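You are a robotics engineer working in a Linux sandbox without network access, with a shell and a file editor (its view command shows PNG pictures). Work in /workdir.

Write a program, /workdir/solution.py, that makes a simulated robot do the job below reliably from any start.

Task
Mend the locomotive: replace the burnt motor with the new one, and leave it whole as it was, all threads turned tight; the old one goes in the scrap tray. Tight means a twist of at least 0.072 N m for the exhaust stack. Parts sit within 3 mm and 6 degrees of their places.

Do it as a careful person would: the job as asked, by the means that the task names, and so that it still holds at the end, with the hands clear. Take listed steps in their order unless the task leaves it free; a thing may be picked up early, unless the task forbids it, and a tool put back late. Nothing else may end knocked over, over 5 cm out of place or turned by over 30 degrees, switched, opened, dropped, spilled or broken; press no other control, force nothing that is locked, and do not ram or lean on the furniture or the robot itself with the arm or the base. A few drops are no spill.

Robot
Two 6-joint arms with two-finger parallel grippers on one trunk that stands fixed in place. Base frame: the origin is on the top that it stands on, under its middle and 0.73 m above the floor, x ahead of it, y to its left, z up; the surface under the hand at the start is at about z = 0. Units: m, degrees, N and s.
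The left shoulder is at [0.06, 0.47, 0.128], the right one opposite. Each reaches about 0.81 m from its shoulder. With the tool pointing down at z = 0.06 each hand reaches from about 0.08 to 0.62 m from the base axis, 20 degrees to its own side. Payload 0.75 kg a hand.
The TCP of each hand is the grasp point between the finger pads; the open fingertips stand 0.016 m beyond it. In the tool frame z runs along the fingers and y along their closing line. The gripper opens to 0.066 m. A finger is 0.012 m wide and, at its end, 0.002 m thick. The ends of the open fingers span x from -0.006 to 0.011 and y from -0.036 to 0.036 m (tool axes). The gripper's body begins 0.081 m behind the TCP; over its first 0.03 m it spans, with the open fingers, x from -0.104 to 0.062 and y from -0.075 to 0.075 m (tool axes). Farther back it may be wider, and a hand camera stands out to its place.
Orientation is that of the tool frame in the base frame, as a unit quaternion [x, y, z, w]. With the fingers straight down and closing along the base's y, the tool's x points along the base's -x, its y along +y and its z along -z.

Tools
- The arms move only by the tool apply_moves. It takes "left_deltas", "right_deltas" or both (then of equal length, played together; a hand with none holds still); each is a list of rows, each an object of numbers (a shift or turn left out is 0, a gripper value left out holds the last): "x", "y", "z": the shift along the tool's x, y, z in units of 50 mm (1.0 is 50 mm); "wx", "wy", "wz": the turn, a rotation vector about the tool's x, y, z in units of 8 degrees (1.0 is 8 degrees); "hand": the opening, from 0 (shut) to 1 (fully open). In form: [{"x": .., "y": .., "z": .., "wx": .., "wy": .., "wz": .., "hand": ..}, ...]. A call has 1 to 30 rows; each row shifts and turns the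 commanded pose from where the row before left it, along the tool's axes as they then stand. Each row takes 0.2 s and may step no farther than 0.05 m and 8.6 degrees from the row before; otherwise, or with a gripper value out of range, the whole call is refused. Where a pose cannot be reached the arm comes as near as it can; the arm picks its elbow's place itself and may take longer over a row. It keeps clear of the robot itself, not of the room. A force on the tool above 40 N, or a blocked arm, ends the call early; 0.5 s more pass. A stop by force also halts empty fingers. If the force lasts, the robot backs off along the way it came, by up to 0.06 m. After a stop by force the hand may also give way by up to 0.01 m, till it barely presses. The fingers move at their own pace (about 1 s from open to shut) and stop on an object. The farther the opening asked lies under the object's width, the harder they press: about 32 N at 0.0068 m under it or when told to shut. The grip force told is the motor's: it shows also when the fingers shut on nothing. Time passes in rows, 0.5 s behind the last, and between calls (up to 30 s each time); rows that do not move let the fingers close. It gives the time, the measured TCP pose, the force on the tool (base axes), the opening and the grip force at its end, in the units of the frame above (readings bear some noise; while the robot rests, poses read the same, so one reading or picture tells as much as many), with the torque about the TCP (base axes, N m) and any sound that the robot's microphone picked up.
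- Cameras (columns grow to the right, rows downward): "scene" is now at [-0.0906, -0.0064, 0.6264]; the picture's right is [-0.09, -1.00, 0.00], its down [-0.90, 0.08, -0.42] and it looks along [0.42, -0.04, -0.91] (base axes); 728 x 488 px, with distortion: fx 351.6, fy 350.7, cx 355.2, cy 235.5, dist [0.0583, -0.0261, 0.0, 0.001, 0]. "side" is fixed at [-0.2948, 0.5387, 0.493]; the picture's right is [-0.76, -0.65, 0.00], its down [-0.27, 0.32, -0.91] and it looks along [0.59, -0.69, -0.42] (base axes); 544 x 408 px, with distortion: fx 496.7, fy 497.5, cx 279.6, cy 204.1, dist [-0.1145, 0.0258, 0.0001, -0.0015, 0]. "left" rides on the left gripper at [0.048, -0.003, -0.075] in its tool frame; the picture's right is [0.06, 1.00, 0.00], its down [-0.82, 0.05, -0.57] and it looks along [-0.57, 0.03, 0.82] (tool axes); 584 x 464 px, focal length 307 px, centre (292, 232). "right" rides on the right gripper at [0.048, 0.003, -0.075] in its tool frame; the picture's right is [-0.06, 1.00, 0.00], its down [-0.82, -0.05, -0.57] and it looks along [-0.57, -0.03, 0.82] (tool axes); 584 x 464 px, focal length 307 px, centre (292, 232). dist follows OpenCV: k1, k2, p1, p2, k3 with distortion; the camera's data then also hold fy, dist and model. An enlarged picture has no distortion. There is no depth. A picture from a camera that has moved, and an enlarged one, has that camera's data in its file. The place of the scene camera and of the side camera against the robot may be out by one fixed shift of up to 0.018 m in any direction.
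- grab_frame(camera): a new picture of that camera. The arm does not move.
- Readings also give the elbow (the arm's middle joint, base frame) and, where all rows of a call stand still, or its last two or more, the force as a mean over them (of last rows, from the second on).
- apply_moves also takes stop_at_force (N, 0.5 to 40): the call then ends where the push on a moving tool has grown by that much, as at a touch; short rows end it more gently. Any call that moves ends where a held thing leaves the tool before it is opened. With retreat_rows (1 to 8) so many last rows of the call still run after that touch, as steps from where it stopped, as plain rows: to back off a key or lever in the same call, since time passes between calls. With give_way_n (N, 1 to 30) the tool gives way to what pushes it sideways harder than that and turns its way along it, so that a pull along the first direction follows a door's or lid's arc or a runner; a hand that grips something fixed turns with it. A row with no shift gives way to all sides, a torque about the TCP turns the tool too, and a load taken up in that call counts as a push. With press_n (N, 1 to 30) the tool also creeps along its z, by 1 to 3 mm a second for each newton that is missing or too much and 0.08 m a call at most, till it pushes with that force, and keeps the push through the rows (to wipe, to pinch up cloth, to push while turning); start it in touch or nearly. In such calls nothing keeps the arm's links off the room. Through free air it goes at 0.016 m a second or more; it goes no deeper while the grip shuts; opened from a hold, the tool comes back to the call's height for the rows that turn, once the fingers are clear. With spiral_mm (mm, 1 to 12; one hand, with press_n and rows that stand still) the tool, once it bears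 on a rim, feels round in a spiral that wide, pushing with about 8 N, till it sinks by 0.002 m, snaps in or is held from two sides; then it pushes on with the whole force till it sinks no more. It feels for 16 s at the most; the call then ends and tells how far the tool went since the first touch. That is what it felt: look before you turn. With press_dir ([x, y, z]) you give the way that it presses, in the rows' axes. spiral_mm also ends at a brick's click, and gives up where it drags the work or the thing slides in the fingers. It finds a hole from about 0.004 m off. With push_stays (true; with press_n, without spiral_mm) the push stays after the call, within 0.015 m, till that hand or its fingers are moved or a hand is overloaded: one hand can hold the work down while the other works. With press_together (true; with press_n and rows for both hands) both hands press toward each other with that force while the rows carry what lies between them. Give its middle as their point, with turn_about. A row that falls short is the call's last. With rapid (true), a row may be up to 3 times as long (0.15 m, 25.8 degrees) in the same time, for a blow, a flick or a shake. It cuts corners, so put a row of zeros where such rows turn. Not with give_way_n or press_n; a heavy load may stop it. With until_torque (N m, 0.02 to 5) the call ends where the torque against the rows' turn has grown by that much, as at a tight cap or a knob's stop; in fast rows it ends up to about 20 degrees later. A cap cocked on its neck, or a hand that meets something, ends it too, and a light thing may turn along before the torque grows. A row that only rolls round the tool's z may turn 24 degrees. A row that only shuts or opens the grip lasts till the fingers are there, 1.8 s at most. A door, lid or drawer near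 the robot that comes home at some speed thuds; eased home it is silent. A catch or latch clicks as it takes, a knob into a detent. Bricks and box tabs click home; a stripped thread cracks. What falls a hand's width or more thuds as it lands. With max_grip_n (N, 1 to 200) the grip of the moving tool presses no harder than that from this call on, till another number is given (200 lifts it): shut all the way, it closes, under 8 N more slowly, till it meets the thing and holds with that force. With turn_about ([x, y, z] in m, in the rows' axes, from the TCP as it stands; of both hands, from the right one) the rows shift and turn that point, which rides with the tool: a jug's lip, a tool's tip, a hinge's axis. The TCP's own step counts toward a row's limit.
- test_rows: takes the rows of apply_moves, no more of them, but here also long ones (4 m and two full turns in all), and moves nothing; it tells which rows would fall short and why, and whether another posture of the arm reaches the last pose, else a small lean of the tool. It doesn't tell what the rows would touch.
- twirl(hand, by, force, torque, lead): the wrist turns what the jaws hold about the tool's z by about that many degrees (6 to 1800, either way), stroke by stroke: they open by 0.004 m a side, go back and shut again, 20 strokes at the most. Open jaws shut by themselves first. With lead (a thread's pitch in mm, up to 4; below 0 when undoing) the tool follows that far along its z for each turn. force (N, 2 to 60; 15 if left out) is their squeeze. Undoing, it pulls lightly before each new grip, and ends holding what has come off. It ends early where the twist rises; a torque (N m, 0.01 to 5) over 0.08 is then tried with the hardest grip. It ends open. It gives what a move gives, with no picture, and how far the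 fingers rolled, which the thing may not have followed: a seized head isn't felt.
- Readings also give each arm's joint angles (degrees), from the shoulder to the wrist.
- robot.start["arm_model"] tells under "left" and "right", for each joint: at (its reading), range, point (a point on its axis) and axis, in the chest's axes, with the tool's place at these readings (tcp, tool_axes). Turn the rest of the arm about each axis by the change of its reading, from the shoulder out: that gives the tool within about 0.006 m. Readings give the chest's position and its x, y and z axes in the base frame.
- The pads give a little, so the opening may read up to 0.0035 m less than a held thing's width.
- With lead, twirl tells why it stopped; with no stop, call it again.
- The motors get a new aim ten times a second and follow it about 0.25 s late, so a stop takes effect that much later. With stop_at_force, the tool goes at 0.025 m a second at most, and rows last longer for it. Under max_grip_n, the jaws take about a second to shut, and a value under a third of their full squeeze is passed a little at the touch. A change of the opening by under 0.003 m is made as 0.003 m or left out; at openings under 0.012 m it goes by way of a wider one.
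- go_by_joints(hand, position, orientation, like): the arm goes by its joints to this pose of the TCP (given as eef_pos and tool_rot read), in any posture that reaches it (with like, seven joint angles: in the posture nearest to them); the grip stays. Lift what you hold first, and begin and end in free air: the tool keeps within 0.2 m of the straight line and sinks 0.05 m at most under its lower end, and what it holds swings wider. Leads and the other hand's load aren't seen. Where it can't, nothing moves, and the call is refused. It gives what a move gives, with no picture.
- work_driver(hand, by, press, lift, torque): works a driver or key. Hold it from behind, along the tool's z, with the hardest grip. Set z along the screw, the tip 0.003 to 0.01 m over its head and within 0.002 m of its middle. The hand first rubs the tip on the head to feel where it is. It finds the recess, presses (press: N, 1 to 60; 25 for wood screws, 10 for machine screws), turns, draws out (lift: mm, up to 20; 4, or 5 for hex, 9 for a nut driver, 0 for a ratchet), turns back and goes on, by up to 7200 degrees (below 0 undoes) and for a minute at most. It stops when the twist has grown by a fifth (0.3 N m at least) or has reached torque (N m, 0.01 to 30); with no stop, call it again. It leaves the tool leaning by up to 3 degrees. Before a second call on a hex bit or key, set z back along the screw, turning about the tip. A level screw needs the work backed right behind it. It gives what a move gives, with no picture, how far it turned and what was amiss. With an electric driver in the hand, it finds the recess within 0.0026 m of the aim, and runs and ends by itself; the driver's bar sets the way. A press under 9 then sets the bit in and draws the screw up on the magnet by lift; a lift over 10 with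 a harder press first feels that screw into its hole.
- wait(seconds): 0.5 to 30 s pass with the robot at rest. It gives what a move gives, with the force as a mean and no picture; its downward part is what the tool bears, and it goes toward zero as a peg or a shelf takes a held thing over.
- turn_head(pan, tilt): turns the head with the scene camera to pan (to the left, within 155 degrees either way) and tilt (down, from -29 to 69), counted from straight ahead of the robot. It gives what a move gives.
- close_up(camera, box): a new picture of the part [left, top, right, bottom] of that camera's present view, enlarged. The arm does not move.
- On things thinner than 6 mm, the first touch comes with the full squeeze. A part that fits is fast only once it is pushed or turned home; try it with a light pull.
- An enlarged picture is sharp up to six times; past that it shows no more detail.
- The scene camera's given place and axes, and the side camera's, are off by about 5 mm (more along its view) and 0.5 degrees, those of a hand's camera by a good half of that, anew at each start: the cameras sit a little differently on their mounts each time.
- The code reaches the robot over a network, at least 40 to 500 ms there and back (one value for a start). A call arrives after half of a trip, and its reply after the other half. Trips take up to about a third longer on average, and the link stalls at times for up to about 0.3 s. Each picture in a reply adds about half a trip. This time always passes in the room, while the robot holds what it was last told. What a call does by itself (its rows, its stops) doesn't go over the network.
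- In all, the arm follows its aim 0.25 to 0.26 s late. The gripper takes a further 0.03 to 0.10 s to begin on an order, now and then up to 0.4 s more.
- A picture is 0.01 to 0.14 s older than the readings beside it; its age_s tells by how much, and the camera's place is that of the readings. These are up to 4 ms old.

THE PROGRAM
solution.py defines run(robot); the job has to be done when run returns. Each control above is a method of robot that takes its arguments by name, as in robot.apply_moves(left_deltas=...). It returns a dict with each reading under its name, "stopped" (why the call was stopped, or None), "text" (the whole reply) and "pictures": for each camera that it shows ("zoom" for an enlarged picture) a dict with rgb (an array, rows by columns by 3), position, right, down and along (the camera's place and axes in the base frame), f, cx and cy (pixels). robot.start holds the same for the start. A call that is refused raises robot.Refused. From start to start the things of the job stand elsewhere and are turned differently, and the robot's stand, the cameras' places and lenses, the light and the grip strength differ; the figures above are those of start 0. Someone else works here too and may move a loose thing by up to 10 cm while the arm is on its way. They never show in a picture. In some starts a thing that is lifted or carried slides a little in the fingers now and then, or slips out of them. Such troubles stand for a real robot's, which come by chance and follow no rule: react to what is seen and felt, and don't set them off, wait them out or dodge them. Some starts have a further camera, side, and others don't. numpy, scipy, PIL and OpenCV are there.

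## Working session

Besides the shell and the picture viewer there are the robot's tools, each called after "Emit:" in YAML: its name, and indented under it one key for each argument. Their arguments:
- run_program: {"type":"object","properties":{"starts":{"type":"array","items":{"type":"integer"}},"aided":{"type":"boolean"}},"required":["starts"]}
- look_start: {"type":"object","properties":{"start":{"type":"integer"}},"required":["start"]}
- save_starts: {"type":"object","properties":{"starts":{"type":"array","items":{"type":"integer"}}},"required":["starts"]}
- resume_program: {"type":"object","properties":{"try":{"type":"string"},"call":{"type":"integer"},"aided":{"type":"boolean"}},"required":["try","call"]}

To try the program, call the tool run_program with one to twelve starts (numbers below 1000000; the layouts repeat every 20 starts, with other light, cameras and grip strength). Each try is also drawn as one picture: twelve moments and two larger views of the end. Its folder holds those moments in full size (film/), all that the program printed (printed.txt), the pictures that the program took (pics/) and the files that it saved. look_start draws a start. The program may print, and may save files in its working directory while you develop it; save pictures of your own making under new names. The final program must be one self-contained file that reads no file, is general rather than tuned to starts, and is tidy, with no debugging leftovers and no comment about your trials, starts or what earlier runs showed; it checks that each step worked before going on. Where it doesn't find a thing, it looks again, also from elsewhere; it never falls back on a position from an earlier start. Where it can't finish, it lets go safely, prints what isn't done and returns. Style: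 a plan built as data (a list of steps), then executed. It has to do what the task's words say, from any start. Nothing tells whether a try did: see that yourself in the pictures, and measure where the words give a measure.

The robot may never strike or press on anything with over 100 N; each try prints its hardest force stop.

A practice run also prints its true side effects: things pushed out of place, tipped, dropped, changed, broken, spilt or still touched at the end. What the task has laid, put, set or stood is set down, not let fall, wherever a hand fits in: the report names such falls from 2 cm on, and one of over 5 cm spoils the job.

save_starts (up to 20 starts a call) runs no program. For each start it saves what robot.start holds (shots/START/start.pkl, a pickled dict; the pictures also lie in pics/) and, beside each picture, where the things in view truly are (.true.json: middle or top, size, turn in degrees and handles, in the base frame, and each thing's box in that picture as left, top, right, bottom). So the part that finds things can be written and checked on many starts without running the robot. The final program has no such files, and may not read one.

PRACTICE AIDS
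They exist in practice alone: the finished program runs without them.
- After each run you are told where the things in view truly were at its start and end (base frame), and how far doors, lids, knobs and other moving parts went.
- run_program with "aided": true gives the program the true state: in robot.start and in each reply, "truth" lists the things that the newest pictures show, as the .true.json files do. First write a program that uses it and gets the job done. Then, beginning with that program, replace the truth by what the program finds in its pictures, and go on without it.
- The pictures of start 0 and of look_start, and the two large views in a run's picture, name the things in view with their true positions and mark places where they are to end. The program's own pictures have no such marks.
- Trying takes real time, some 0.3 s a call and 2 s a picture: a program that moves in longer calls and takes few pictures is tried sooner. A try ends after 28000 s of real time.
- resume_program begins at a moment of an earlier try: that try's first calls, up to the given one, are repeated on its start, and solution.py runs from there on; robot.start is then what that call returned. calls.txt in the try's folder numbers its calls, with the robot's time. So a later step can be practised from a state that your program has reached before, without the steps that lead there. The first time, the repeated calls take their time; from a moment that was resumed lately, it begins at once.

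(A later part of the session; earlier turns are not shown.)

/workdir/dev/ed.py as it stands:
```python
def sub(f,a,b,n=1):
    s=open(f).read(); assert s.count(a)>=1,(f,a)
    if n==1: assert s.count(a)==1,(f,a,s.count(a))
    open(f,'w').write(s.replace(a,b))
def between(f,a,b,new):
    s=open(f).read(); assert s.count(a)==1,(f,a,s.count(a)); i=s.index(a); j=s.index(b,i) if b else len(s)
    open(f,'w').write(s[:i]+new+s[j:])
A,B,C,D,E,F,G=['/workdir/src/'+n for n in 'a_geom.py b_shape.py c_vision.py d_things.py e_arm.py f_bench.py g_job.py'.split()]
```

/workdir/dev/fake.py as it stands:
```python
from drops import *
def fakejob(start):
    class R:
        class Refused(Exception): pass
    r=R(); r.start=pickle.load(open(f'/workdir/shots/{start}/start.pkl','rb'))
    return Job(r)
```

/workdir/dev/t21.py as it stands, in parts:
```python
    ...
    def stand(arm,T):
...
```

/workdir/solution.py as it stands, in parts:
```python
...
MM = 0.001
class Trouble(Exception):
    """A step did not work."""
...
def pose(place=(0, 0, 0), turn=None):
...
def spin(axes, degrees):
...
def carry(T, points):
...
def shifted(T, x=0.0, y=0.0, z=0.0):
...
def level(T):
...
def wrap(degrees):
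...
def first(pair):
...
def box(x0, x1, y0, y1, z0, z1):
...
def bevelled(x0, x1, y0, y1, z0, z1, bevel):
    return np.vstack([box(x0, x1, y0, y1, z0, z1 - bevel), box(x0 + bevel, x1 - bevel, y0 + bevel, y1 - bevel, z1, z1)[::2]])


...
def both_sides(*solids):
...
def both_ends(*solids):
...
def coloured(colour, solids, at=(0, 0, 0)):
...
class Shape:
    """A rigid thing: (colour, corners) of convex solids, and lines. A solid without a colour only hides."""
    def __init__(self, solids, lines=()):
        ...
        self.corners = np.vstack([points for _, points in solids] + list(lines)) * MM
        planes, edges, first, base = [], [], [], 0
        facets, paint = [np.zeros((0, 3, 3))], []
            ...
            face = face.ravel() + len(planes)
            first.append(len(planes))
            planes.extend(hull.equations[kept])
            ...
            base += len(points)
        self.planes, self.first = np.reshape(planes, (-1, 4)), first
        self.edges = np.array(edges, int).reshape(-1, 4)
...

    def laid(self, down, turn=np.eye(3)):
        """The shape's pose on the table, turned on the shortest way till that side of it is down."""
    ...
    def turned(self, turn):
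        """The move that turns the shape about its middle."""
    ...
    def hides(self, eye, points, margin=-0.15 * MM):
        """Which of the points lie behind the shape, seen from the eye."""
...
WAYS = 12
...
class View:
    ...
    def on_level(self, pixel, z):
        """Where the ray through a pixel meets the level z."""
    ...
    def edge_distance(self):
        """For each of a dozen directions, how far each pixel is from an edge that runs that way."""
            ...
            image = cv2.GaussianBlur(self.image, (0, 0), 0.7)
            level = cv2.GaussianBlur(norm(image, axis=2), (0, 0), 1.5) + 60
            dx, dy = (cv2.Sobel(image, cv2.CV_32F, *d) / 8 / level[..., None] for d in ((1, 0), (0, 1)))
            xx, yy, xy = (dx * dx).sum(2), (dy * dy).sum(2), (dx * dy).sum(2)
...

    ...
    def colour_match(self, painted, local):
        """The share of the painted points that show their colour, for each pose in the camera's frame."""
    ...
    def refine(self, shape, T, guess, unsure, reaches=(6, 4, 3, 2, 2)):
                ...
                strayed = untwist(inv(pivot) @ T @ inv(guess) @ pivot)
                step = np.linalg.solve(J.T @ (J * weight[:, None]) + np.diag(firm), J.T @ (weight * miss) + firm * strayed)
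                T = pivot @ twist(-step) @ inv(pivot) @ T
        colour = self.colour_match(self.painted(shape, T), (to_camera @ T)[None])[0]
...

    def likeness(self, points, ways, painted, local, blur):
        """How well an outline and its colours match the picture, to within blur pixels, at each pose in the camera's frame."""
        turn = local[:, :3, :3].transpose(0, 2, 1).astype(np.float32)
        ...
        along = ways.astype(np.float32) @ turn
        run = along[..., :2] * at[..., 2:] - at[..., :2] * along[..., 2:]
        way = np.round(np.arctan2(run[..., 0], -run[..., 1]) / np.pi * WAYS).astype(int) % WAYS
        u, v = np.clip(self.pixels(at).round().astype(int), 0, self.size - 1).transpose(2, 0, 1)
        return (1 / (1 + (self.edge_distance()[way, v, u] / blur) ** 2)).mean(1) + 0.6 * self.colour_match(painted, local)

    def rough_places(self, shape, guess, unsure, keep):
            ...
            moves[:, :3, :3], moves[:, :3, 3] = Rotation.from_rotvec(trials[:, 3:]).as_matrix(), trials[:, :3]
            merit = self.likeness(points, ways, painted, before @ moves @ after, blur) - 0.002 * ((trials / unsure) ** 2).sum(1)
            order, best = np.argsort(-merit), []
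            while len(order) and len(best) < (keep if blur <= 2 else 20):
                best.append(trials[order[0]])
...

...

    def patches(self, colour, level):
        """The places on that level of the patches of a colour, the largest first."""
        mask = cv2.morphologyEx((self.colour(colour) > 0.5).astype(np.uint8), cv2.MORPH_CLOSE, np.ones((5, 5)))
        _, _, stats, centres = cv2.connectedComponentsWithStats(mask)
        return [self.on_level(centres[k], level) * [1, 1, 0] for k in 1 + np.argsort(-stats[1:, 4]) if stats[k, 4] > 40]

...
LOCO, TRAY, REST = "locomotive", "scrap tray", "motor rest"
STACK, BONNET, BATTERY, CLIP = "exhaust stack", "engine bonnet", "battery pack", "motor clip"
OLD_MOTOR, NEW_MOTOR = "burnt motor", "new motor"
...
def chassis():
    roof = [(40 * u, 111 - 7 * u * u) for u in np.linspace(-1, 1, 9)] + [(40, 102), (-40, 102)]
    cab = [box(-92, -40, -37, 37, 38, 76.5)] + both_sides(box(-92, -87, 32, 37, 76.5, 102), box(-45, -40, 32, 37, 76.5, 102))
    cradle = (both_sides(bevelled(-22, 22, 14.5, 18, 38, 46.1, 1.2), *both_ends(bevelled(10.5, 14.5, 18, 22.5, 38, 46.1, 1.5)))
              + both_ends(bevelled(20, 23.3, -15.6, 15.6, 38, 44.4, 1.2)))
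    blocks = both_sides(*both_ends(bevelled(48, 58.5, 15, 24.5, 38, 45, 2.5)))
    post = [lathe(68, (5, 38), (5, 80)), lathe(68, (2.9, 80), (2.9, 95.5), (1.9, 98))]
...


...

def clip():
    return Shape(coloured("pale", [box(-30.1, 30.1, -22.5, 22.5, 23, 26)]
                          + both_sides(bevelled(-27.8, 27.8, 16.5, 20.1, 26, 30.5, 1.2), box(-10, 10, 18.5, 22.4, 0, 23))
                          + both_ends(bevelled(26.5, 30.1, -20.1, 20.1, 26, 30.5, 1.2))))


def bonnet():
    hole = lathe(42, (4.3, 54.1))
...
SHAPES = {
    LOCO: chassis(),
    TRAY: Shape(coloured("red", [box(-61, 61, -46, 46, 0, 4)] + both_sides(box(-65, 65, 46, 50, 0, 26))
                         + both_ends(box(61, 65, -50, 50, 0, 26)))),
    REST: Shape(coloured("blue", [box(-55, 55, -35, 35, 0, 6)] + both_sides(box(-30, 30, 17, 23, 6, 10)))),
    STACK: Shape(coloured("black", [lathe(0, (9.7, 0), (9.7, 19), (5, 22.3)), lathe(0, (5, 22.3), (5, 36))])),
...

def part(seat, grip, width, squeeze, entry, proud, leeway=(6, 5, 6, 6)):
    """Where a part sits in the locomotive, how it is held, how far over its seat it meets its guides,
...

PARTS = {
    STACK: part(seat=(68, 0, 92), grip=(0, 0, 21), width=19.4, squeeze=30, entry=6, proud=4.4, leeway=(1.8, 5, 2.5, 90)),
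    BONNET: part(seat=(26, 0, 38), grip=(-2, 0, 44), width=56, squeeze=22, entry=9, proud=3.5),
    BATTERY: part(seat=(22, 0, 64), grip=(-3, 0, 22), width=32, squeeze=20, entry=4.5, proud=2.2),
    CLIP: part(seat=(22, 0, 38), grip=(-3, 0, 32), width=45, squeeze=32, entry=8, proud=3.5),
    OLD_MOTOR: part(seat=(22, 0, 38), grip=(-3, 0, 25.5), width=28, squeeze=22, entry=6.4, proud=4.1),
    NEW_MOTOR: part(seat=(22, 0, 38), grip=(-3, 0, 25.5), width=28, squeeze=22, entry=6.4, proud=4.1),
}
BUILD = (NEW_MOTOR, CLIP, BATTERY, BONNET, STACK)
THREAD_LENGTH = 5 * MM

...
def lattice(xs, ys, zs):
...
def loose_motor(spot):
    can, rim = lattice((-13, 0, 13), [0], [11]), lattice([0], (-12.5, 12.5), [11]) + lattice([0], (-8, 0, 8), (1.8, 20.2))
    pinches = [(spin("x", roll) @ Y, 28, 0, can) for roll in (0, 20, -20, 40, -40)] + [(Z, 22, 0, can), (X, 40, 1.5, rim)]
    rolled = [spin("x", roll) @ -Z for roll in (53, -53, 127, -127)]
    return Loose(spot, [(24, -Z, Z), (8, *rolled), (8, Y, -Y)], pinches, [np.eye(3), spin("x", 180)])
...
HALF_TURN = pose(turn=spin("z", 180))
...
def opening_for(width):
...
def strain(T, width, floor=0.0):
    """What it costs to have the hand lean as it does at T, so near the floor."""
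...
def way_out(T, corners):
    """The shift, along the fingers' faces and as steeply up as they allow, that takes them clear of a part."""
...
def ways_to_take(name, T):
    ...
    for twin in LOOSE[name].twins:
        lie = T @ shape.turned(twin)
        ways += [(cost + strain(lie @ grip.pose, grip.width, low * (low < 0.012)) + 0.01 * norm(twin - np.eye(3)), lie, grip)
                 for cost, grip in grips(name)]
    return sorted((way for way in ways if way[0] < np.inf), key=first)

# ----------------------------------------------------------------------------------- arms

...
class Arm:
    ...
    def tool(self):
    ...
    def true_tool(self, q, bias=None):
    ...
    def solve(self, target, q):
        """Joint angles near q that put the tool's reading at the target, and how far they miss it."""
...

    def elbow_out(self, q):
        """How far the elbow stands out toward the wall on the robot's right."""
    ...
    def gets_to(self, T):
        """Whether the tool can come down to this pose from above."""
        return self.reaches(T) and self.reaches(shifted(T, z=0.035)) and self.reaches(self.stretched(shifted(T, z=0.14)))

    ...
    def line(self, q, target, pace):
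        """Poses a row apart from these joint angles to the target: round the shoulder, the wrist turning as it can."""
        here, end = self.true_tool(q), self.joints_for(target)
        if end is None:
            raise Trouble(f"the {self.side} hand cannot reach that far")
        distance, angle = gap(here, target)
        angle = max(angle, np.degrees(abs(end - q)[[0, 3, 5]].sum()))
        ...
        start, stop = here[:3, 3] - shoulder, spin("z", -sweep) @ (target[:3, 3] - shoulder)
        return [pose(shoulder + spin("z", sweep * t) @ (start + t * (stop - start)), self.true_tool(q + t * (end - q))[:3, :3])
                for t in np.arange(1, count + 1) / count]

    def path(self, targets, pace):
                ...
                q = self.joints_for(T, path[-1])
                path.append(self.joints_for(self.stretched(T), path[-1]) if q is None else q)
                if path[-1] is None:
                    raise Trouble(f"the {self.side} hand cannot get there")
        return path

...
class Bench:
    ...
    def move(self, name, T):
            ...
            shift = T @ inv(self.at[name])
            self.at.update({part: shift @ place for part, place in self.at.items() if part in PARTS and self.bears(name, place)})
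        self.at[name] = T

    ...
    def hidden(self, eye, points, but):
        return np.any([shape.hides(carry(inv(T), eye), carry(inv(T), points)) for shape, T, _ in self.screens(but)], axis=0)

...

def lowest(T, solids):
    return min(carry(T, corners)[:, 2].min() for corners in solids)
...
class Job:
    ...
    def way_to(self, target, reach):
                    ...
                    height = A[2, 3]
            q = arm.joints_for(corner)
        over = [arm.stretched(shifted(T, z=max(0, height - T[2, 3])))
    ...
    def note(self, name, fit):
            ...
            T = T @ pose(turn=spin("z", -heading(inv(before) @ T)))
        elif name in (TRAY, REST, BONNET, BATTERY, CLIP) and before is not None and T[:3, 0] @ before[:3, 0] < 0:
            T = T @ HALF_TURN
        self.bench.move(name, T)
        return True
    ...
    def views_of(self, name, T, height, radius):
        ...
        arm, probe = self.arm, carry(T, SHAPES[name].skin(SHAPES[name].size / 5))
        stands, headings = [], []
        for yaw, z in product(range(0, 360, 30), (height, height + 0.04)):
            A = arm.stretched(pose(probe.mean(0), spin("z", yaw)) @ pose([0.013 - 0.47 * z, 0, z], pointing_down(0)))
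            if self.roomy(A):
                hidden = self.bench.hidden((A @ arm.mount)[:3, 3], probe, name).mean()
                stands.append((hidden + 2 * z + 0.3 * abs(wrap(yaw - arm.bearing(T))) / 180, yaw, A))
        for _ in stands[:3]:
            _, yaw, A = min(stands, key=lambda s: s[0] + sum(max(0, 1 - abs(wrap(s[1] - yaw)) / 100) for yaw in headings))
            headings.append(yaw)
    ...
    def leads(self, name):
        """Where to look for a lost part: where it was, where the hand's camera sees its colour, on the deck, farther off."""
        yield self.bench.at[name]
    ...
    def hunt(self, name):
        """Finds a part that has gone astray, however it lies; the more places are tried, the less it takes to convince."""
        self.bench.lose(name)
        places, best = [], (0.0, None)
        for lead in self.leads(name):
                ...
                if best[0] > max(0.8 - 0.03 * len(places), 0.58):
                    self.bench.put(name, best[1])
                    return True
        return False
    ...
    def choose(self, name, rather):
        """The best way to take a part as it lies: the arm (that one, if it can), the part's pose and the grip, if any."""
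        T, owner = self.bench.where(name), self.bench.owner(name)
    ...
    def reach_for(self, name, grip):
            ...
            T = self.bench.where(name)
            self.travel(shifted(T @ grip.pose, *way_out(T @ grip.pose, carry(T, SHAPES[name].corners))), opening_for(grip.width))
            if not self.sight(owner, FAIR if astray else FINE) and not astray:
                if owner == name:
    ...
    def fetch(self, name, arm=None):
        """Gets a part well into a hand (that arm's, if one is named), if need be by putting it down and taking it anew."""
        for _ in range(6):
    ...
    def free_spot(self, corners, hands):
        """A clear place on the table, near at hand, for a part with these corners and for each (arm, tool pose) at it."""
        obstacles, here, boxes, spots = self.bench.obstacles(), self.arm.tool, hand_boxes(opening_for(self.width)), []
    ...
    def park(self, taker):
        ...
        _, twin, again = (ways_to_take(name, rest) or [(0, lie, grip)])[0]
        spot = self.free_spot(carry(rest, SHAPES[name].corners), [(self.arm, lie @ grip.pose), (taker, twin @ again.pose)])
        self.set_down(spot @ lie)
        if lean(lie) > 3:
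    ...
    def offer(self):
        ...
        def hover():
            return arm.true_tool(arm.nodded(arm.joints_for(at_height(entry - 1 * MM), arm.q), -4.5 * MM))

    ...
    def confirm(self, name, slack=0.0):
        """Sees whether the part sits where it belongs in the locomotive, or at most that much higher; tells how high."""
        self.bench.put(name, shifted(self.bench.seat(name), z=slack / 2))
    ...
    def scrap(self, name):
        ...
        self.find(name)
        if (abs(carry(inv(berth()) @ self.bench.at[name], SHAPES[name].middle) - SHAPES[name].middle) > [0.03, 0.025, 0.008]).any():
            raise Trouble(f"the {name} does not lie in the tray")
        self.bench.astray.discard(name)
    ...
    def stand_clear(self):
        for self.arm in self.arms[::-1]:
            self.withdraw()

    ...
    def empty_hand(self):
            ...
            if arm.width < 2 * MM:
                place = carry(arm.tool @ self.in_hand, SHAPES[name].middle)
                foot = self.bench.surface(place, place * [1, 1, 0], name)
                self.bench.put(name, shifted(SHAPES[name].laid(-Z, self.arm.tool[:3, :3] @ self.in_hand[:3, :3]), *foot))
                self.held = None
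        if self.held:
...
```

```bash
cd /workdir/dev; cat > e6.py <<'E'
from ed import *
# tidy
sub(B,"""    return np.vstack([box(x0, x1, y0, y1, z0, z1 - bevel), box(x0 + bevel, x1 - bevel, y0 + bevel, y1 - bevel, z1, z1)[::2]])""",
"""    top = box(x0 + bevel, x1 - bevel, y0 + bevel, y1 - bevel, z1, z1)[::2]
    return np.vstack([box(x0, x1, y0, y1, z0, z1 - bevel), top])""")
sub(B,"planes, edges, first, base = [], [], [], 0","planes, edges, starts, base = [], [], [], 0")
sub(B,"first.append(len(planes))","starts.append(len(planes))")
sub(B,"self.planes, self.first = np.reshape(planes, (-1, 4)), first","self.planes, self.starts = np.reshape(planes, (-1, 4)), starts")
sub(B,"self.first","self.starts",0)
sub(B,"""        return np.maximum.reduceat(points @ self.planes[:, :3].T + self.planes[:, 3], self.starts, axis=1).min(initial=1)""",
"""        heights = points @ self.planes[:, :3].T + self.planes[:, 3]
        return np.maximum.reduceat(heights, self.starts, axis=1).min(initial=1)""")
sub(C,"""            level = cv2.GaussianBlur(norm(image, axis=2), (0, 0), 1.5) + 60
            dx, dy = (cv2.Sobel(image, cv2.CV_32F, *d) / 8 / level[..., None] for d in ((1, 0), (0, 1)))""",
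"""            light = cv2.GaussianBlur(norm(image, axis=2), (0, 0), 1.5) + 60
            dx, dy = (cv2.Sobel(image, cv2.CV_32F, *d) / 8 / light[..., None] for d in ((1, 0), (0, 1)))""")
sub(C,"""    def patches(self, colour, level):
        \"\"\"The places on that level of the patches of a colour, the largest first.\"\"\"""",
"""    def patches(self, colour, z):
        \"\"\"The places on the level z of the patches of a colour, the largest first.\"\"\"""")
sub(C,"self.on_level(centres[k], level)","self.on_level(centres[k], z)")
sub(C,"""                step = np.linalg.solve(J.T @ (J * weight[:, None]) + np.diag(firm), J.T @ (weight * miss) + firm * strayed)
""","""                slope = J.T @ (weight * miss) + firm * strayed
                step = np.linalg.solve(J.T @ (J * weight[:, None]) + np.diag(firm), slope)
""")
sub(C,'''"""How well an outline and its colours match the picture, to within blur pixels, at each pose in the camera's frame."""''',
'''"""How well an outline and its colours match, to within blur pixels, at each pose in the camera's frame."""''')
sub(C,"""        return (1 / (1 + (self.edge_distance()[way, v, u] / blur) ** 2)).mean(1) + 0.6 * self.colour_match(painted, local)""",
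"""        on_edge = 1 / (1 + (self.edge_distance()[way, v, u] / blur) ** 2)
        return on_edge.mean(1) + 0.6 * self.colour_match(painted, local)""")
sub(C,"""            merit = self.likeness(points, ways, painted, before @ moves @ after, blur) - 0.002 * ((trials / unsure) ** 2).sum(1)
""","""            merit = self.likeness(points, ways, painted, before @ moves @ after, blur)
            merit -= 0.002 * ((trials / unsure) ** 2).sum(1)
""")
sub(D,"""    cab = [box(-92, -40, -37, 37, 38, 76.5)] + both_sides(box(-92, -87, 32, 37, 76.5, 102), box(-45, -40, 32, 37, 76.5, 102))
    cradle = (both_sides(bevelled(-22, 22, 14.5, 18, 38, 46.1, 1.2), *both_ends(bevelled(10.5, 14.5, 18, 22.5, 38, 46.1, 1.5)))
              + both_ends(bevelled(20, 23.3, -15.6, 15.6, 38, 44.4, 1.2)))
""","""    pillars = both_sides(box(-92, -87, 32, 37, 76.5, 102), box(-45, -40, 32, 37, 76.5, 102))
    cab = [box(-92, -40, -37, 37, 38, 76.5)] + pillars
    guides = both_ends(bevelled(10.5, 14.5, 18, 22.5, 38, 46.1, 1.5))
    cradle = (both_sides(bevelled(-22, 22, 14.5, 18, 38, 46.1, 1.2), *guides)
              + both_ends(bevelled(20, 23.3, -15.6, 15.6, 38, 44.4, 1.2)))
""")
between(D,"def clip():","def bonnet():",'''def clip():
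    sides = both_sides(bevelled(-27.8, 27.8, 16.5, 20.1, 26, 30.5, 1.2), box(-10, 10, 18.5, 22.4, 0, 23))
    ends = both_ends(bevelled(26.5, 30.1, -20.1, 20.1, 26, 30.5, 1.2))
    return Shape(coloured("pale", [box(-30.1, 30.1, -22.5, 22.5, 23, 26)] + sides + ends))


''')
sub(D,"squeeze=30, entry=6, proud=4.4, leeway=(1.8, 5, 2.5, 90)),","squeeze=30, entry=6, proud=4.4,\n                leeway=(1.8, 5, 2.5, 90)),")
sub(D,"""    can, rim = lattice((-13, 0, 13), [0], [11]), lattice([0], (-12.5, 12.5), [11]) + lattice([0], (-8, 0, 8), (1.8, 20.2))
    pinches = [(spin("x", roll) @ Y, 28, 0, can) for roll in (0, 20, -20, 40, -40)] + [(Z, 22, 0, can), (X, 40, 1.5, rim)]
""","""    can = lattice((-13, 0, 13), [0], [11])
    rim = lattice([0], (-12.5, 12.5), [11]) + lattice([0], (-8, 0, 8), (1.8, 20.2))
    pinches = [(spin("x", roll) @ Y, 28, 0, can) for roll in (0, 20, -20, 40, -40)]
    pinches += [(Z, 22, 0, can), (X, 40, 1.5, rim)]
""")
sub(D,"""        lie = T @ shape.turned(twin)
        ways += [(cost + strain(lie @ grip.pose, grip.width, low * (low < 0.012)) + 0.01 * norm(twin - np.eye(3)), lie, grip)
""","""        lie, change = T @ shape.turned(twin), 0.01 * norm(twin - np.eye(3))
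        ways += [(cost + change + strain(lie @ grip.pose, grip.width, low * (low < 0.012)), lie, grip)
""")
sub(D,"""    return sorted((way for way in ways if way[0] < np.inf), key=first)
""","""    return sorted((way for way in ways if way[0] < np.inf), key=first)

""")
sub(E,"""        return self.reaches(T) and self.reaches(shifted(T, z=0.035)) and self.reaches(self.stretched(shifted(T, z=0.14)))""",
"""        return (self.reaches(T) and self.reaches(shifted(T, z=0.035))
                and self.reaches(self.stretched(shifted(T, z=0.14))))""")
sub(E,"""        return [pose(shoulder + spin("z", sweep * t) @ (start + t * (stop - start)), self.true_tool(q + t * (end - q))[:3, :3])
                for t in""","""        return [pose(shoulder + spin("z", sweep * t) @ (start + t * (stop - start)),
                     self.true_tool(q + t * (end - q))[:3, :3]) for t in""")
sub(E,"""    def elbow_out(self, q):""","""    def joints_at(self, target, near=None):
        q = self.joints_for(target, near)
        if q is None:
            raise Trouble(f"the {self.side} hand cannot reach that far")
        return q

    def elbow_out(self, q):""")
sub(E,"""        here, end = self.true_tool(q), self.joints_for(target)
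        if end is None:
            raise Trouble(f"the {self.side} hand cannot reach that far")
""","""        here, end = self.true_tool(q), self.joints_at(target)
""")
sub(E,"""                path.append(self.joints_for(self.stretched(T), path[-1]) if q is None else q)
                if path[-1] is None:
                    raise Trouble(f"the {self.side} hand cannot get there")
""","""                path.append(self.joints_at(self.stretched(T), path[-1]) if q is None else q)
""")
sub(G,"arm.nodded(arm.joints_for(at_height","arm.nodded(arm.joints_at(at_height")
sub(G,"q = arm.joints_for(corner)","q = arm.joints_at(corner)")
sub(F,"""            self.at.update({part: shift @ place for part, place in self.at.items() if part in PARTS and self.bears(name, place)})
""","""            riding = [part for part, place in self.at.items() if part in PARTS and self.bears(name, place)]
            self.at.update({part: shift @ self.at[part] for part in riding})
""")
sub(F,"""        return np.any([shape.hides(carry(inv(T), eye), carry(inv(T), points)) for shape, T, _ in self.screens(but)], axis=0)""",
"""        behind = [shape.hides(carry(inv(T), eye), carry(inv(T), points)) for shape, T, _ in self.screens(but)]
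        return np.any(behind, axis=0)""")
sub(G,"""        stands, headings = [], []
""","""        stands, headings = [], []

        def drawback(stand):
            return stand[0] + sum(max(0, 1 - abs(wrap(stand[1] - yaw)) / 100) for yaw in headings)

""")
sub(G,"min(stands, key=lambda s: s[0] + sum(max(0, 1 - abs(wrap(s[1] - yaw)) / 100) for yaw in headings))","min(stands, key=drawback)")
sub(G,"Where to look for a lost part: where it was, where the hand's camera sees its colour, on the deck, farther off.","Where to look for a lost part: where it was, where its colour shows near there, on the deck, farther off.")
sub(G,"Finds a part that has gone astray, however it lies; the more places are tried, the less it takes to convince.","Finds a lost part, however it lies; the more places are tried, the less it takes to convince.")
sub(G,"The best way to take a part as it lies: the arm (that one, if it can), the part's pose and the grip, if any.","The best way to take a part: the arm (that one, if it can), the part's pose and the grip, if any.")
sub(G,"""            self.travel(shifted(T @ grip.pose, *way_out(T @ grip.pose, carry(T, SHAPES[name].corners))), opening_for(grip.width))
""","""            out = way_out(T @ grip.pose, carry(T, SHAPES[name].corners))
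            self.travel(shifted(T @ grip.pose, *out), opening_for(grip.width))
""")
sub(G,"Gets a part well into a hand (that arm's, if one is named), if need be by putting it down and taking it anew.","Gets a part well into a hand (that arm's, if one is named); if need be, puts it down and takes it anew.")
sub(G,"A clear place on the table, near at hand, for a part with these corners and for each (arm, tool pose) at it.","A clear place near at hand for a part with these corners, and for each (arm, tool pose) at it.")
sub(G,"""        spot = self.free_spot(carry(rest, SHAPES[name].corners), [(self.arm, lie @ grip.pose), (taker, twin @ again.pose)])
""","""        hands = [(self.arm, lie @ grip.pose), (taker, twin @ again.pose)]
        spot = self.free_spot(carry(rest, SHAPES[name].corners), hands)
""")
sub(G,"Sees whether the part sits where it belongs in the locomotive, or at most that much higher; tells how high.","Sees whether the part sits in its seat, or at most that much higher; tells how high.")
sub(G,"""        if (abs(carry(inv(berth()) @ self.bench.at[name], SHAPES[name].middle) - SHAPES[name].middle) > [0.03, 0.025, 0.008]).any():
""","""        middle = SHAPES[name].middle
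        if (abs(carry(inv(berth()) @ self.bench.at[name], middle) - middle) > [0.03, 0.025, 0.008]).any():
""")
sub(G,"""                place = carry(arm.tool @ self.in_hand, SHAPES[name].middle)
                foot = self.bench.surface(place, place * [1, 1, 0], name)
                self.bench.put(name, shifted(SHAPES[name].laid(-Z, self.arm.tool[:3, :3] @ self.in_hand[:3, :3]), *foot))
""","""                T = arm.tool @ self.in_hand
                place = carry(T, SHAPES[name].middle)
                foot = self.bench.surface(place, place * [1, 1, 0], name)
                self.bench.put(name, shifted(SHAPES[name].laid(-Z, T[:3, :3]), *foot))
""")
sub(G,"""        for self.arm in self.arms[::-1]:
            self.withdraw()""","""        for arm in self.arms[::-1]:
            self.arm = arm
            self.withdraw()""")
# keep the heading of parts that are alike at both ends
sub(D,"THREAD_LENGTH = 5 * MM","ALIKE_AT_BOTH_ENDS = (TRAY, REST, BATTERY, CLIP)\nTHREAD_LENGTH = 5 * MM")
sub(G,"""        elif name in (TRAY, REST, BONNET, BATTERY, CLIP) and before is not None and T[:3, 0] @ before[:3, 0] < 0:
            T = T @ HALF_TURN
""","""        elif name in (*ALIKE_AT_BOTH_ENDS, BONNET) and before is not None:
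            T = facing_as(before, T)
""")
sub(G,"""                    self.bench.put(name, best[1])
""","""                    self.bench.put(name, facing_as(last, best[1]) if name in ALIKE_AT_BOTH_ENDS else best[1])
""")
sub(G,"places, best = [], (0.0, None)","last, places, best = self.bench.at[name], [], (0.0, None)")
sub(F,"def lowest(T, solids):",'''def facing_as(before, T):
    """The pose, turned end for end if that brings it nearer to the one before."""
    return T @ HALF_TURN if T[:3, 0] @ before[:3, 0] < 0 else T


def lowest(T, solids):''')
E
python3 e6.py; cd ..; cat src/*.py > solution.py; python3 -m py_compile solution.py; awk 'length($0)>120 {print NR": "length($0)": "$0}' solution.py; python3 - <<'E'
import ast,re,collections
s=open('/workdir/solution.py').read(); t=ast.parse(s)
defs=[n.name for n in ast.walk(t) if isinstance(n,(ast.FunctionDef,ast.ClassDef))]
for n in t.body:
    if isinstance(n,ast.Assign):
        defs+=[x.id for tg in n.targets for x in ast.walk(tg) if isinstance(x,ast.Name)]
    if isinstance(n,(ast.Import,ast.ImportFrom)): defs+=[a.asname or a.name for a in n.names]
uses=collections.Counter([n.id for n in ast.walk(t) if isinstance(n,ast.Name) and isinstance(n.ctx,ast.Load)]+[n.attr for n in ast.walk(t) if isinstance(n,ast.Attribute) and isinstance(n.ctx,ast.Load)])
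print('unused',[d for d in defs if not uses[d]])
print('attrs unused',{n.attr for n in ast.walk(t) if isinstance(n,ast.Attribute) and isinstance(n.ctx,ast.Store) and not uses[n.attr]})
for f in ast.walk(t):
    if isinstance(f,ast.FunctionDef):
        st={n.id for n in ast.walk(f) if isinstance(n,ast.Name) and isinstance(n.ctx,ast.Store)}|{a.arg for a in f.args.args}
        ld={n.id for n in ast.walk(f) if isinstance(n,ast.Name) and isinstance(n.ctx,ast.Load)}
        u=st-ld-{'_','self'}
        if u: print(f.name,u)
        sh=st&set(d.name for d in t.body if isinstance(d,ast.FunctionDef))
        if sh: print('shadow',f.name,sh)
E
grep -n -B3 "^# ---" solution.py | grep -v "^--$" | head -40
```

```text
unused ['__init__', '__init__', '__init__', '__init__', '__getitem__', '__init__', '__init__']
attrs unused set()
shadow likeness {'run'}
shadow move {'part'}
shadow worker {'part'}
shadow well_held {'part'}
23-    """A step did not work."""
24-
25-
26:# ---------------------------------------------------------------------------------- poses
104-    return pair[0]
105-
106-
107:# --------------------------------------------------------------------------------- models
230-    return v / (norm(v, axis=-1, keepdims=True) + 1e-12)
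231-
232-
233:# --------------------------------------------------------------------------------- vision
537-MISTAKEN_FOR = {"sooty": ("black", "dark"), "white": ("pale", "grey", "blue")}
538-
539-
540:# --------------------------------------------------------------------------------- things
686-POLE = lathe(0, (50, 15), *[(30, z) for z in range(40, 450, 40)], sides=16) * MM
687-
688-
689:# ---------------------------------------------------------------------------------- grips
767-    return sorted((way for way in ways if way[0] < np.inf), key=first)
768-
769-
770:# ----------------------------------------------------------------------------------- arms
1123-            for v in steps]
1124-
1125-
1126:# ---------------------------------------------------------------------------------- bench
1229-    return min(norm(np.maximum(np.maximum(b.min(0) - points, points - b.max(0)), 0), axis=1).min() for b in boxes)
1230-
1231-
1232:# ------------------------------------------------------------------------------------ job
```

```bash
cd /workdir/dev; python3 - <<'E'
from ed import *
sub(C,"""        run = along[..., :2] * at[..., 2:] - at[..., :2] * along[..., 2:]
        way = np.round(np.arctan2(run[..., 0], -run[..., 1]) / np.pi * WAYS).astype(int) % WAYS""",
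"""        course = along[..., :2] * at[..., 2:] - at[..., :2] * along[..., 2:]
        way = np.round(np.arctan2(course[..., 0], -course[..., 1]) / np.pi * WAYS).astype(int) % WAYS""")
sub(D,"def part(seat,","def locomotive_part(seat,")
s=open(D).read()
i=s.index("PARTS = {"); j=s.index("BUILD = ")
s=s[:i]+'''PARTS = {
    STACK: locomotive_part(seat=(68, 0, 92), grip=(0, 0, 21), width=19.4, squeeze=30, entry=6, proud=4.4,
                           leeway=(1.8, 5, 2.5, 90)),
    BONNET: locomotive_part(seat=(26, 0, 38), grip=(-2, 0, 44), width=56, squeeze=22, entry=9, proud=3.5),
    BATTERY: locomotive_part(seat=(22, 0, 64), grip=(-3, 0, 22), width=32, squeeze=20, entry=4.5, proud=2.2),
    CLIP: locomotive_part(seat=(22, 0, 38), grip=(-3, 0, 32), width=45, squeeze=32, entry=8, proud=3.5),
    OLD_MOTOR: locomotive_part(seat=(22, 0, 38), grip=(-3, 0, 25.5), width=28, squeeze=22, entry=6.4, proud=4.1),
    NEW_MOTOR: locomotive_part(seat=(22, 0, 38), grip=(-3, 0, 25.5), width=28, squeeze=22, entry=6.4, proud=4.1),
}
'''+s[j:]
open(D,'w').write(s)
E
cd ..; diff <(cat dev/v4/*.py | grep "part(seat=" | sed 's/.*part(/(/' | cut -c1-80) <(cat src/*.py | grep "part(seat=" | sed 's/.*part(/(/' | cut -c1-80); cat src/*.py > solution.py; python3 -m py_compile solution.py; awk 'length($0)>120' solution.py; cd dev; python3 t53.py | cut -c1-60; cp -r ../src v5
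```

```text
1c1
< (seat=(68, 0, 92), grip=(0, 0, 21), width=19.4, squeeze=30, entry=6, proud=4.4, 
---
> (seat=(68, 0, 92), grip=(0, 0, 21), width=19.4, squeeze=30, entry=6, proud=4.4,
1 0.286 29 [63, 63, 63, 63, 42, 22, 2, 0, 0, 0, 0, 0, 0, 0, 
0.4 0.2647 32 [63, 63, 63, 63, 42, 22, 3, 0, 0, 0, 0, 0, 0, 
0.34 0.025 37 [63, 63, 63, 63, 65, 66, 66, 49, 37, 34, 28, 1
0.28 0.0 41 [63, 63, 63, 63, 65, 66, 74, 90, 90, 86, 85, 81,
0.23 0.0 44 [63, 63, 63, 63, 65, 66, 72, 87, 105, 127, 127, 
```

Emit:
run_program:
  starts: [101,102,103,104,106,108,109,111,120,125,133,137]

```text
start 101: the program ran to its end; ended at 1037 s after 418 calls; force stops 0; side effects: none; picture: runs/037_start101/film.png
truly, at the start (base frame, m): diesel locomotive middle [0.16, -0.055, 0.056], turned -84.0 degrees; new motor middle [0.256, 0.227, 0.017], turned -90.0 degrees; engine bonnet middle [0.163, -0.081, 0.065], turned -84.0 degrees; exhaust stack middle [0.167, -0.123, 0.11], turned -84.0 degrees; scrap tray top [0.254, -0.305, 0.004], turned -88.0 degrees; scrap tray middle [0.254, -0.305, 0.013], turned -88.0 degrees; motor rest middle [0.256, 0.22, 0.005], turned -90.0 degrees; locomotive leaflet middle [0.56, -0.139, 0.133], turned -85.0 degrees
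truly, at the end (base frame, m): diesel locomotive middle [0.162, -0.058, 0.056], turned -85.0 degrees; new motor middle [0.164, -0.072, 0.049], turned -86.0 degrees; engine bonnet middle [0.164, -0.084, 0.065], turned -85.0 degrees; exhaust stack middle [0.168, -0.125, 0.11], turned 10.0 degrees; burnt motor middle [0.254, -0.3, 0.015], turned -88.0 degrees; scrap tray top [0.254, -0.305, 0.004], turned -88.0 degrees; scrap tray middle [0.254, -0.305, 0.013], turned -88.0 degrees; motor rest middle [0.256, 0.22, 0.005], turned -90.0 degrees; locomotive leaflet middle [0.56, -0.139, 0.133], turned -85.0 degrees
The locomotive is mended.

start 102: the program ran to its end; ended at 1098 s after 508 calls; force stops 0; side effects: none; picture: runs/037_start102/film.png
truly, at the start (base frame, m): diesel locomotive middle [0.181, -0.067, 0.056], turned -70.0 degrees; new motor middle [0.106, 0.227, 0.017], turned -90.0 degrees; engine bonnet middle [0.19, -0.091, 0.065], turned -70.0 degrees; exhaust stack middle [0.204, -0.131, 0.11], turned -70.0 degrees; scrap tray top [0.155, -0.291, 0.004], turned -91.0 degrees; scrap tray middle [0.155, -0.291, 0.013], turned -91.0 degrees; locomotive leaflet middle [0.426, -0.097, 0.133], turned -89.0 degrees
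truly, at the end (base frame, m): diesel locomotive middle [0.181, -0.068, 0.056], turned -71.0 degrees; new motor middle [0.187, -0.082, 0.049], turned -71.0 degrees; engine bonnet middle [0.19, -0.092, 0.065], turned -71.0 degrees; exhaust stack middle [0.204, -0.132, 0.11], turned 59.0 degrees; burnt motor middle [0.156, -0.295, 0.015], turned -91.0 degrees; scrap tray top [0.155, -0.291, 0.004], turned -91.0 degrees; scrap tray middle [0.155, -0.291, 0.013], turned -91.0 degrees; motor rest middle [0.106, 0.22, 0.005], turned -90.0 degrees; locomotive leaflet middle [0.426, -0.097, 0.133], turned -89.0 degrees
Trying to press the motor clip home: the motor clip does not go into its seat.
The locomotive is mended.

start 103: the program ran to its end; ended at 1068 s after 428 calls; force stops 0; side effects: none; picture: runs/037_start103/film.png
truly, at the start (base frame, m): diesel locomotive middle [0.248, -0.037, 0.056], turned -116.0 degrees; new motor middle [0.306, 0.227, 0.017], turned -90.0 degrees; engine bonnet middle [0.236, -0.06, 0.065], turned -116.0 degrees; exhaust stack middle [0.218, -0.098, 0.11], turned -116.0 degrees; scrap tray top [0.362, -0.283, 0.004], turned -84.0 degrees; scrap tray middle [0.362, -0.283, 0.013], turned -84.0 degrees; motor rest middle [0.306, 0.22, 0.005], turned -90.0 degrees; locomotive leaflet middle [0.611, -0.073, 0.133], turned -93.0 degrees
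truly, at the end (base frame, m): diesel locomotive middle [0.247, -0.039, 0.056], turned -116.0 degrees; new motor middle [0.24, -0.052, 0.049], turned -116.0 degrees; engine bonnet middle [0.235, -0.063, 0.065], turned -116.0 degrees; exhaust stack middle [0.217, -0.101, 0.11], turned -4.0 degrees; burnt motor middle [0.359, -0.284, 0.015], turned -85.0 degrees; scrap tray top [0.362, -0.283, 0.004], turned -84.0 degrees; scrap tray middle [0.362, -0.283, 0.013], turned -84.0 degrees; motor rest middle [0.306, 0.22, 0.005], turned -90.0 degrees
The locomotive is mended.

start 104: the program ran to its end; ended at 887 s after 432 calls; force stops 0; side effects: none; picture: runs/037_start104/film.png
truly, at the start (base frame, m): diesel locomotive middle [0.243, -0.087, 0.056], turned -43.0 degrees; new motor middle [0.306, 0.227, 0.017], turned -90.0 degrees; engine bonnet middle [0.262, -0.104, 0.065], turned -43.0 degrees; exhaust stack middle [0.293, -0.133, 0.11], turned -43.0 degrees; scrap tray top [0.289, -0.313, 0.004], turned -64.0 degrees; scrap tray middle [0.289, -0.313, 0.013], turned -64.0 degrees; motor rest middle [0.306, 0.22, 0.005], turned -90.0 degrees
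truly, at the end (base frame, m): diesel locomotive middle [0.244, -0.088, 0.056], turned -43.0 degrees; new motor middle [0.254, -0.098, 0.049], turned -43.0 degrees; engine bonnet middle [0.263, -0.105, 0.065], turned -43.0 degrees; exhaust stack middle [0.294, -0.134, 0.11], turned 168.0 degrees; burnt motor middle [0.288, -0.32, 0.015], turned -64.0 degrees; scrap tray top [0.289, -0.313, 0.004], turned -64.0 degrees; scrap tray middle [0.289, -0.313, 0.013], turned -64.0 degrees; motor rest middle [0.306, 0.22, 0.005], turned -90.0 degrees
The locomotive is mended.

start 106: the program ran to its end; ended at 1128 s after 515 calls; force stops 0; side effects: none; picture: runs/037_start106/film.png
truly, at the start (base frame, m): diesel locomotive middle [0.223, -0.054, 0.056], turned -74.0 degrees; new motor middle [0.306, 0.227, 0.017], turned -90.0 degrees; engine bonnet middle [0.23, -0.079, 0.065], turned -74.0 degrees; exhaust stack middle [0.242, -0.119, 0.11], turned -74.0 degrees; scrap tray top [0.326, -0.33, 0.004], turned -109.0 degrees; scrap tray middle [0.326, -0.33, 0.013], turned -109.0 degrees; motor rest middle [0.306, 0.22, 0.005], turned -90.0 degrees; locomotive leaflet middle [0.557, -0.1, 0.133], turned -85.0 degrees
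truly, at the end (base frame, m): diesel locomotive middle [0.224, -0.057, 0.056], turned -76.0 degrees; new motor middle [0.227, -0.071, 0.049], turned -76.0 degrees; engine bonnet middle [0.231, -0.082, 0.065], turned -76.0 degrees; exhaust stack middle [0.241, -0.123, 0.11], turned 60.0 degrees; burnt motor middle [0.327, -0.325, 0.015], turned -109.0 degrees; scrap tray top [0.327, -0.33, 0.004], turned -109.0 degrees; scrap tray middle [0.327, -0.33, 0.013], turned -109.0 degrees; motor rest middle [0.306, 0.22, 0.005], turned -90.0 degrees; locomotive leaflet middle [0.557, -0.1, 0.133], turned -85.0 degrees
Trying to fit the battery pack: the battery pack is not where it was.
The locomotive is mended.

start 108: the program ran to its end; ended at 965 s after 482 calls; force stops 0; side effects: none; picture: runs/037_start108/film.png
truly, at the start (base frame, m): diesel locomotive middle [0.21, -0.009, 0.056], turned -11.0 degrees; new motor middle [0.206, 0.227, 0.017], turned -90.0 degrees; engine bonnet middle [0.235, -0.014, 0.065], turned -11.0 degrees; exhaust stack middle [0.276, -0.023, 0.11], turned -11.0 degrees; scrap tray top [0.212, -0.336, 0.004], turned -83.0 degrees; locomotive leaflet middle [0.459, -0.131, 0.133], turned -91.0 degrees; scrap tray middle [0.212, -0.336, 0.013], turned -83.0 degrees; motor rest middle [0.206, 0.22, 0.005], turned -90.0 degrees
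truly, at the end (base frame, m): diesel locomotive middle [0.211, -0.012, 0.056], turned -11.0 degrees; new motor middle [0.225, -0.015, 0.049], turned -11.0 degrees; engine bonnet middle [0.237, -0.016, 0.065], turned -11.0 degrees; exhaust stack middle [0.278, -0.025, 0.11], turned -129.0 degrees; burnt motor middle [0.21, -0.336, 0.015], turned -83.0 degrees; scrap tray top [0.212, -0.336, 0.004], turned -83.0 degrees; scrap tray middle [0.212, -0.336, 0.013], turned -83.0 degrees; motor rest middle [0.206, 0.22, 0.005], turned -90.0 degrees; locomotive leaflet middle [0.459, -0.131, 0.133], turned -91.0 degrees
Trying to put the burnt motor in the scrap tray: the burnt motor does not lie in the tray.
The locomotive is mended.

start 109: the program ran to its end; ended at 900 s after 442 calls; force stops 0; side effects: none; picture: runs/037_start109/film.png
truly, at the start (base frame, m): diesel locomotive middle [0.188, -0.085, 0.056], turned -98.0 degrees; new motor middle [0.256, 0.227, 0.017], turned -90.0 degrees; engine bonnet middle [0.185, -0.111, 0.065], turned -98.0 degrees; exhaust stack middle [0.179, -0.152, 0.11], turned -98.0 degrees; scrap tray top [0.274, -0.328, 0.004], turned -113.0 degrees; scrap tray middle [0.274, -0.328, 0.013], turned -113.0 degrees; locomotive leaflet middle [0.496, -0.15, 0.133], turned -94.0 degrees; motor rest middle [0.256, 0.22, 0.005], turned -90.0 degrees
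truly, at the end (base frame, m): diesel locomotive middle [0.19, -0.089, 0.056], turned -99.0 degrees; new motor middle [0.186, -0.103, 0.049], turned -99.0 degrees; engine bonnet middle [0.185, -0.115, 0.065], turned -99.0 degrees; exhaust stack middle [0.179, -0.156, 0.11], turned -1.0 degrees; burnt motor middle [0.272, -0.329, 0.015], turned -114.0 degrees; scrap tray top [0.274, -0.328, 0.004], turned -113.0 degrees; scrap tray middle [0.274, -0.328, 0.013], turned -113.0 degrees; motor rest middle [0.256, 0.22, 0.005], turned -90.0 degrees; locomotive leaflet middle [0.496, -0.15, 0.133], turned -94.0 degrees
The locomotive is mended.

start 111: the program ran to its end; ended at 1002 s after 489 calls; force stops 0; side effects: none; picture: runs/037_start111/film.png
truly, at the start (base frame, m): diesel locomotive middle [0.331, -0.019, 0.056], turned -104.0 degrees; new motor middle [0.256, 0.227, 0.017], turned -90.0 degrees; engine bonnet middle [0.325, -0.044, 0.065], turned -104.0 degrees; exhaust stack middle [0.315, -0.085, 0.11], turned -104.0 degrees; scrap tray top [0.249, -0.312, 0.004], turned -97.0 degrees; locomotive leaflet middle [0.557, 0.036, 0.133], turned -91.0 degrees; scrap tray middle [0.249, -0.312, 0.013], turned -97.0 degrees; motor rest middle [0.256, 0.22, 0.005], turned -90.0 degrees
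truly, at the end (base frame, m): diesel locomotive middle [0.332, -0.021, 0.056], turned -104.0 degrees; new motor middle [0.327, -0.035, 0.049], turned -104.0 degrees; engine bonnet middle [0.326, -0.046, 0.065], turned -104.0 degrees; exhaust stack middle [0.315, -0.087, 0.11], turned -12.0 degrees; burnt motor middle [0.249, -0.313, 0.015], turned -98.0 degrees; scrap tray top [0.249, -0.312, 0.004], turned -97.0 degrees; scrap tray middle [0.249, -0.312, 0.013], turned -97.0 degrees; motor rest middle [0.256, 0.22, 0.005], turned -90.0 degrees
Trying to fit the bonnet: the engine bonnet has slid in the fingers.
The locomotive is mended.

start 120: the program ran to its end; ended at 982 s after 480 calls; force stops 0; side effects: none; picture: runs/037_start120/film.png
truly, at the start (base frame, m): diesel locomotive middle [0.217, -0.034, 0.056], turned -66.0 degrees; new motor middle [0.206, 0.227, 0.017], turned -90.0 degrees; engine bonnet middle [0.228, -0.058, 0.065], turned -66.0 degrees; exhaust stack middle [0.245, -0.096, 0.11], turned -66.0 degrees; scrap tray top [0.258, -0.271, 0.004], turned -107.0 degrees; locomotive leaflet middle [0.469, -0.071, 0.133], turned -86.0 degrees; scrap tray middle [0.258, -0.271, 0.013], turned -107.0 degrees; motor rest middle [0.206, 0.22, 0.005], turned -90.0 degrees
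truly, at the end (base frame, m): diesel locomotive middle [0.218, -0.035, 0.056], turned -67.0 degrees; new motor middle [0.223, -0.049, 0.049], turned -67.0 degrees; engine bonnet middle [0.229, -0.06, 0.065], turned -67.0 degrees; exhaust stack middle [0.245, -0.098, 0.11], turned 120.0 degrees; burnt motor middle [0.258, -0.272, 0.015], turned -108.0 degrees; scrap tray top [0.258, -0.271, 0.004], turned -107.0 degrees; scrap tray middle [0.258, -0.271, 0.013], turned -107.0 degrees; motor rest middle [0.206, 0.22, 0.005], turned -90.0 degrees; locomotive leaflet middle [0.469, -0.071, 0.133], turned -86.0 degrees
Trying to fit the new motor: the new motor has slid in the fingers.
The locomotive is mended.

start 125: the program ran to its end; ended at 883 s after 435 calls; force stops 0; side effects: none; picture: runs/037_start125/film.png
truly, at the start (base frame, m): diesel locomotive middle [0.158, -0.075, 0.056], turned -80.0 degrees; new motor middle [0.206, 0.227, 0.017], turned -90.0 degrees; engine bonnet middle [0.162, -0.1, 0.065], turned -80.0 degrees; exhaust stack middle [0.17, -0.141, 0.11], turned -80.0 degrees; scrap tray top [0.185, -0.319, 0.004], turned -62.0 degrees; scrap tray middle [0.185, -0.319, 0.013], turned -62.0 degrees; motor rest middle [0.206, 0.22, 0.005], turned -90.0 degrees
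truly, at the end (base frame, m): diesel locomotive middle [0.158, -0.076, 0.056], turned -80.0 degrees; new motor middle [0.16, -0.091, 0.049], turned -79.0 degrees; engine bonnet middle [0.162, -0.102, 0.065], turned -80.0 degrees; exhaust stack middle [0.17, -0.143, 0.11], turned 65.0 degrees; burnt motor middle [0.182, -0.323, 0.015], turned -62.0 degrees; scrap tray top [0.185, -0.319, 0.004], turned -62.0 degrees; scrap tray middle [0.185, -0.319, 0.013], turned -62.0 degrees; motor rest middle [0.206, 0.22, 0.005], turned -90.0 degrees; locomotive leaflet middle [0.456, -0.075, 0.133], turned -79.0 degrees
The locomotive is mended.

start 133: the program ran to its end; ended at 1270 s after 561 calls; force stops 0; side effects: none; picture: runs/037_start133/film.png
truly, at the start (base frame, m): diesel locomotive middle [0.404, -0.095, 0.056], turned -56.0 degrees; new motor middle [0.306, 0.227, 0.017], turned -90.0 degrees; engine bonnet middle [0.418, -0.117, 0.065], turned -56.0 degrees; exhaust stack middle [0.442, -0.152, 0.11], turned -56.0 degrees; scrap tray top [0.32, -0.348, 0.004], turned -115.0 degrees; scrap tray middle [0.32, -0.348, 0.013], turned -115.0 degrees; motor rest middle [0.306, 0.22, 0.005], turned -90.0 degrees; locomotive leaflet middle [0.618, -0.072, 0.133], turned -90.0 degrees
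truly, at the end (base frame, m): diesel locomotive middle [0.404, -0.097, 0.056], turned -58.0 degrees; new motor middle [0.411, -0.11, 0.049], turned -58.0 degrees; engine bonnet middle [0.418, -0.119, 0.065], turned -58.0 degrees; exhaust stack middle [0.44, -0.155, 0.11], turned 144.0 degrees; burnt motor middle [0.315, -0.35, 0.015], turned -116.0 degrees; scrap tray top [0.32, -0.348, 0.004], turned -115.0 degrees; scrap tray middle [0.32, -0.348, 0.013], turned -115.0 degrees; motor rest middle [0.306, 0.22, 0.005], turned -90.0 degrees
Trying to put the new motor within reach: the left hand was stopped: stopped in row 10 (left hand): the held thing left the tool; the commanded pose is now the measured one.
The locomotive is mended.

start 137: the program ran to its end; ended at 1172 s after 501 calls; force stops 0; side effects: none; picture: runs/037_start137/film.png
truly, at the start (base frame, m): diesel locomotive middle [0.324, -0.079, 0.056], turned -21.0 degrees; new motor middle [0.306, 0.227, 0.017], turned -90.0 degrees; engine bonnet middle [0.348, -0.088, 0.065], turned -21.0 degrees; exhaust stack middle [0.388, -0.103, 0.11], turned -21.0 degrees; scrap tray top [0.355, -0.355, 0.004], turned -83.0 degrees; scrap tray middle [0.355, -0.355, 0.013], turned -83.0 degrees; motor rest middle [0.306, 0.22, 0.005], turned -90.0 degrees
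truly, at the end (base frame, m): diesel locomotive middle [0.326, -0.08, 0.056], turned -21.0 degrees; new motor middle [0.339, -0.085, 0.049], turned -20.0 degrees; engine bonnet middle [0.349, -0.089, 0.065], turned -21.0 degrees; exhaust stack middle [0.389, -0.105, 0.11], turned -139.0 degrees; burnt motor middle [0.352, -0.349, 0.015], turned -83.0 degrees; scrap tray top [0.356, -0.355, 0.004], turned -83.0 degrees; scrap tray middle [0.356, -0.355, 0.013], turned -83.0 degrees; motor rest middle [0.306, 0.22, 0.005], turned -90.0 degrees
Trying to fit the battery pack: the battery pack is not where it was.
The locomotive is mended.
```

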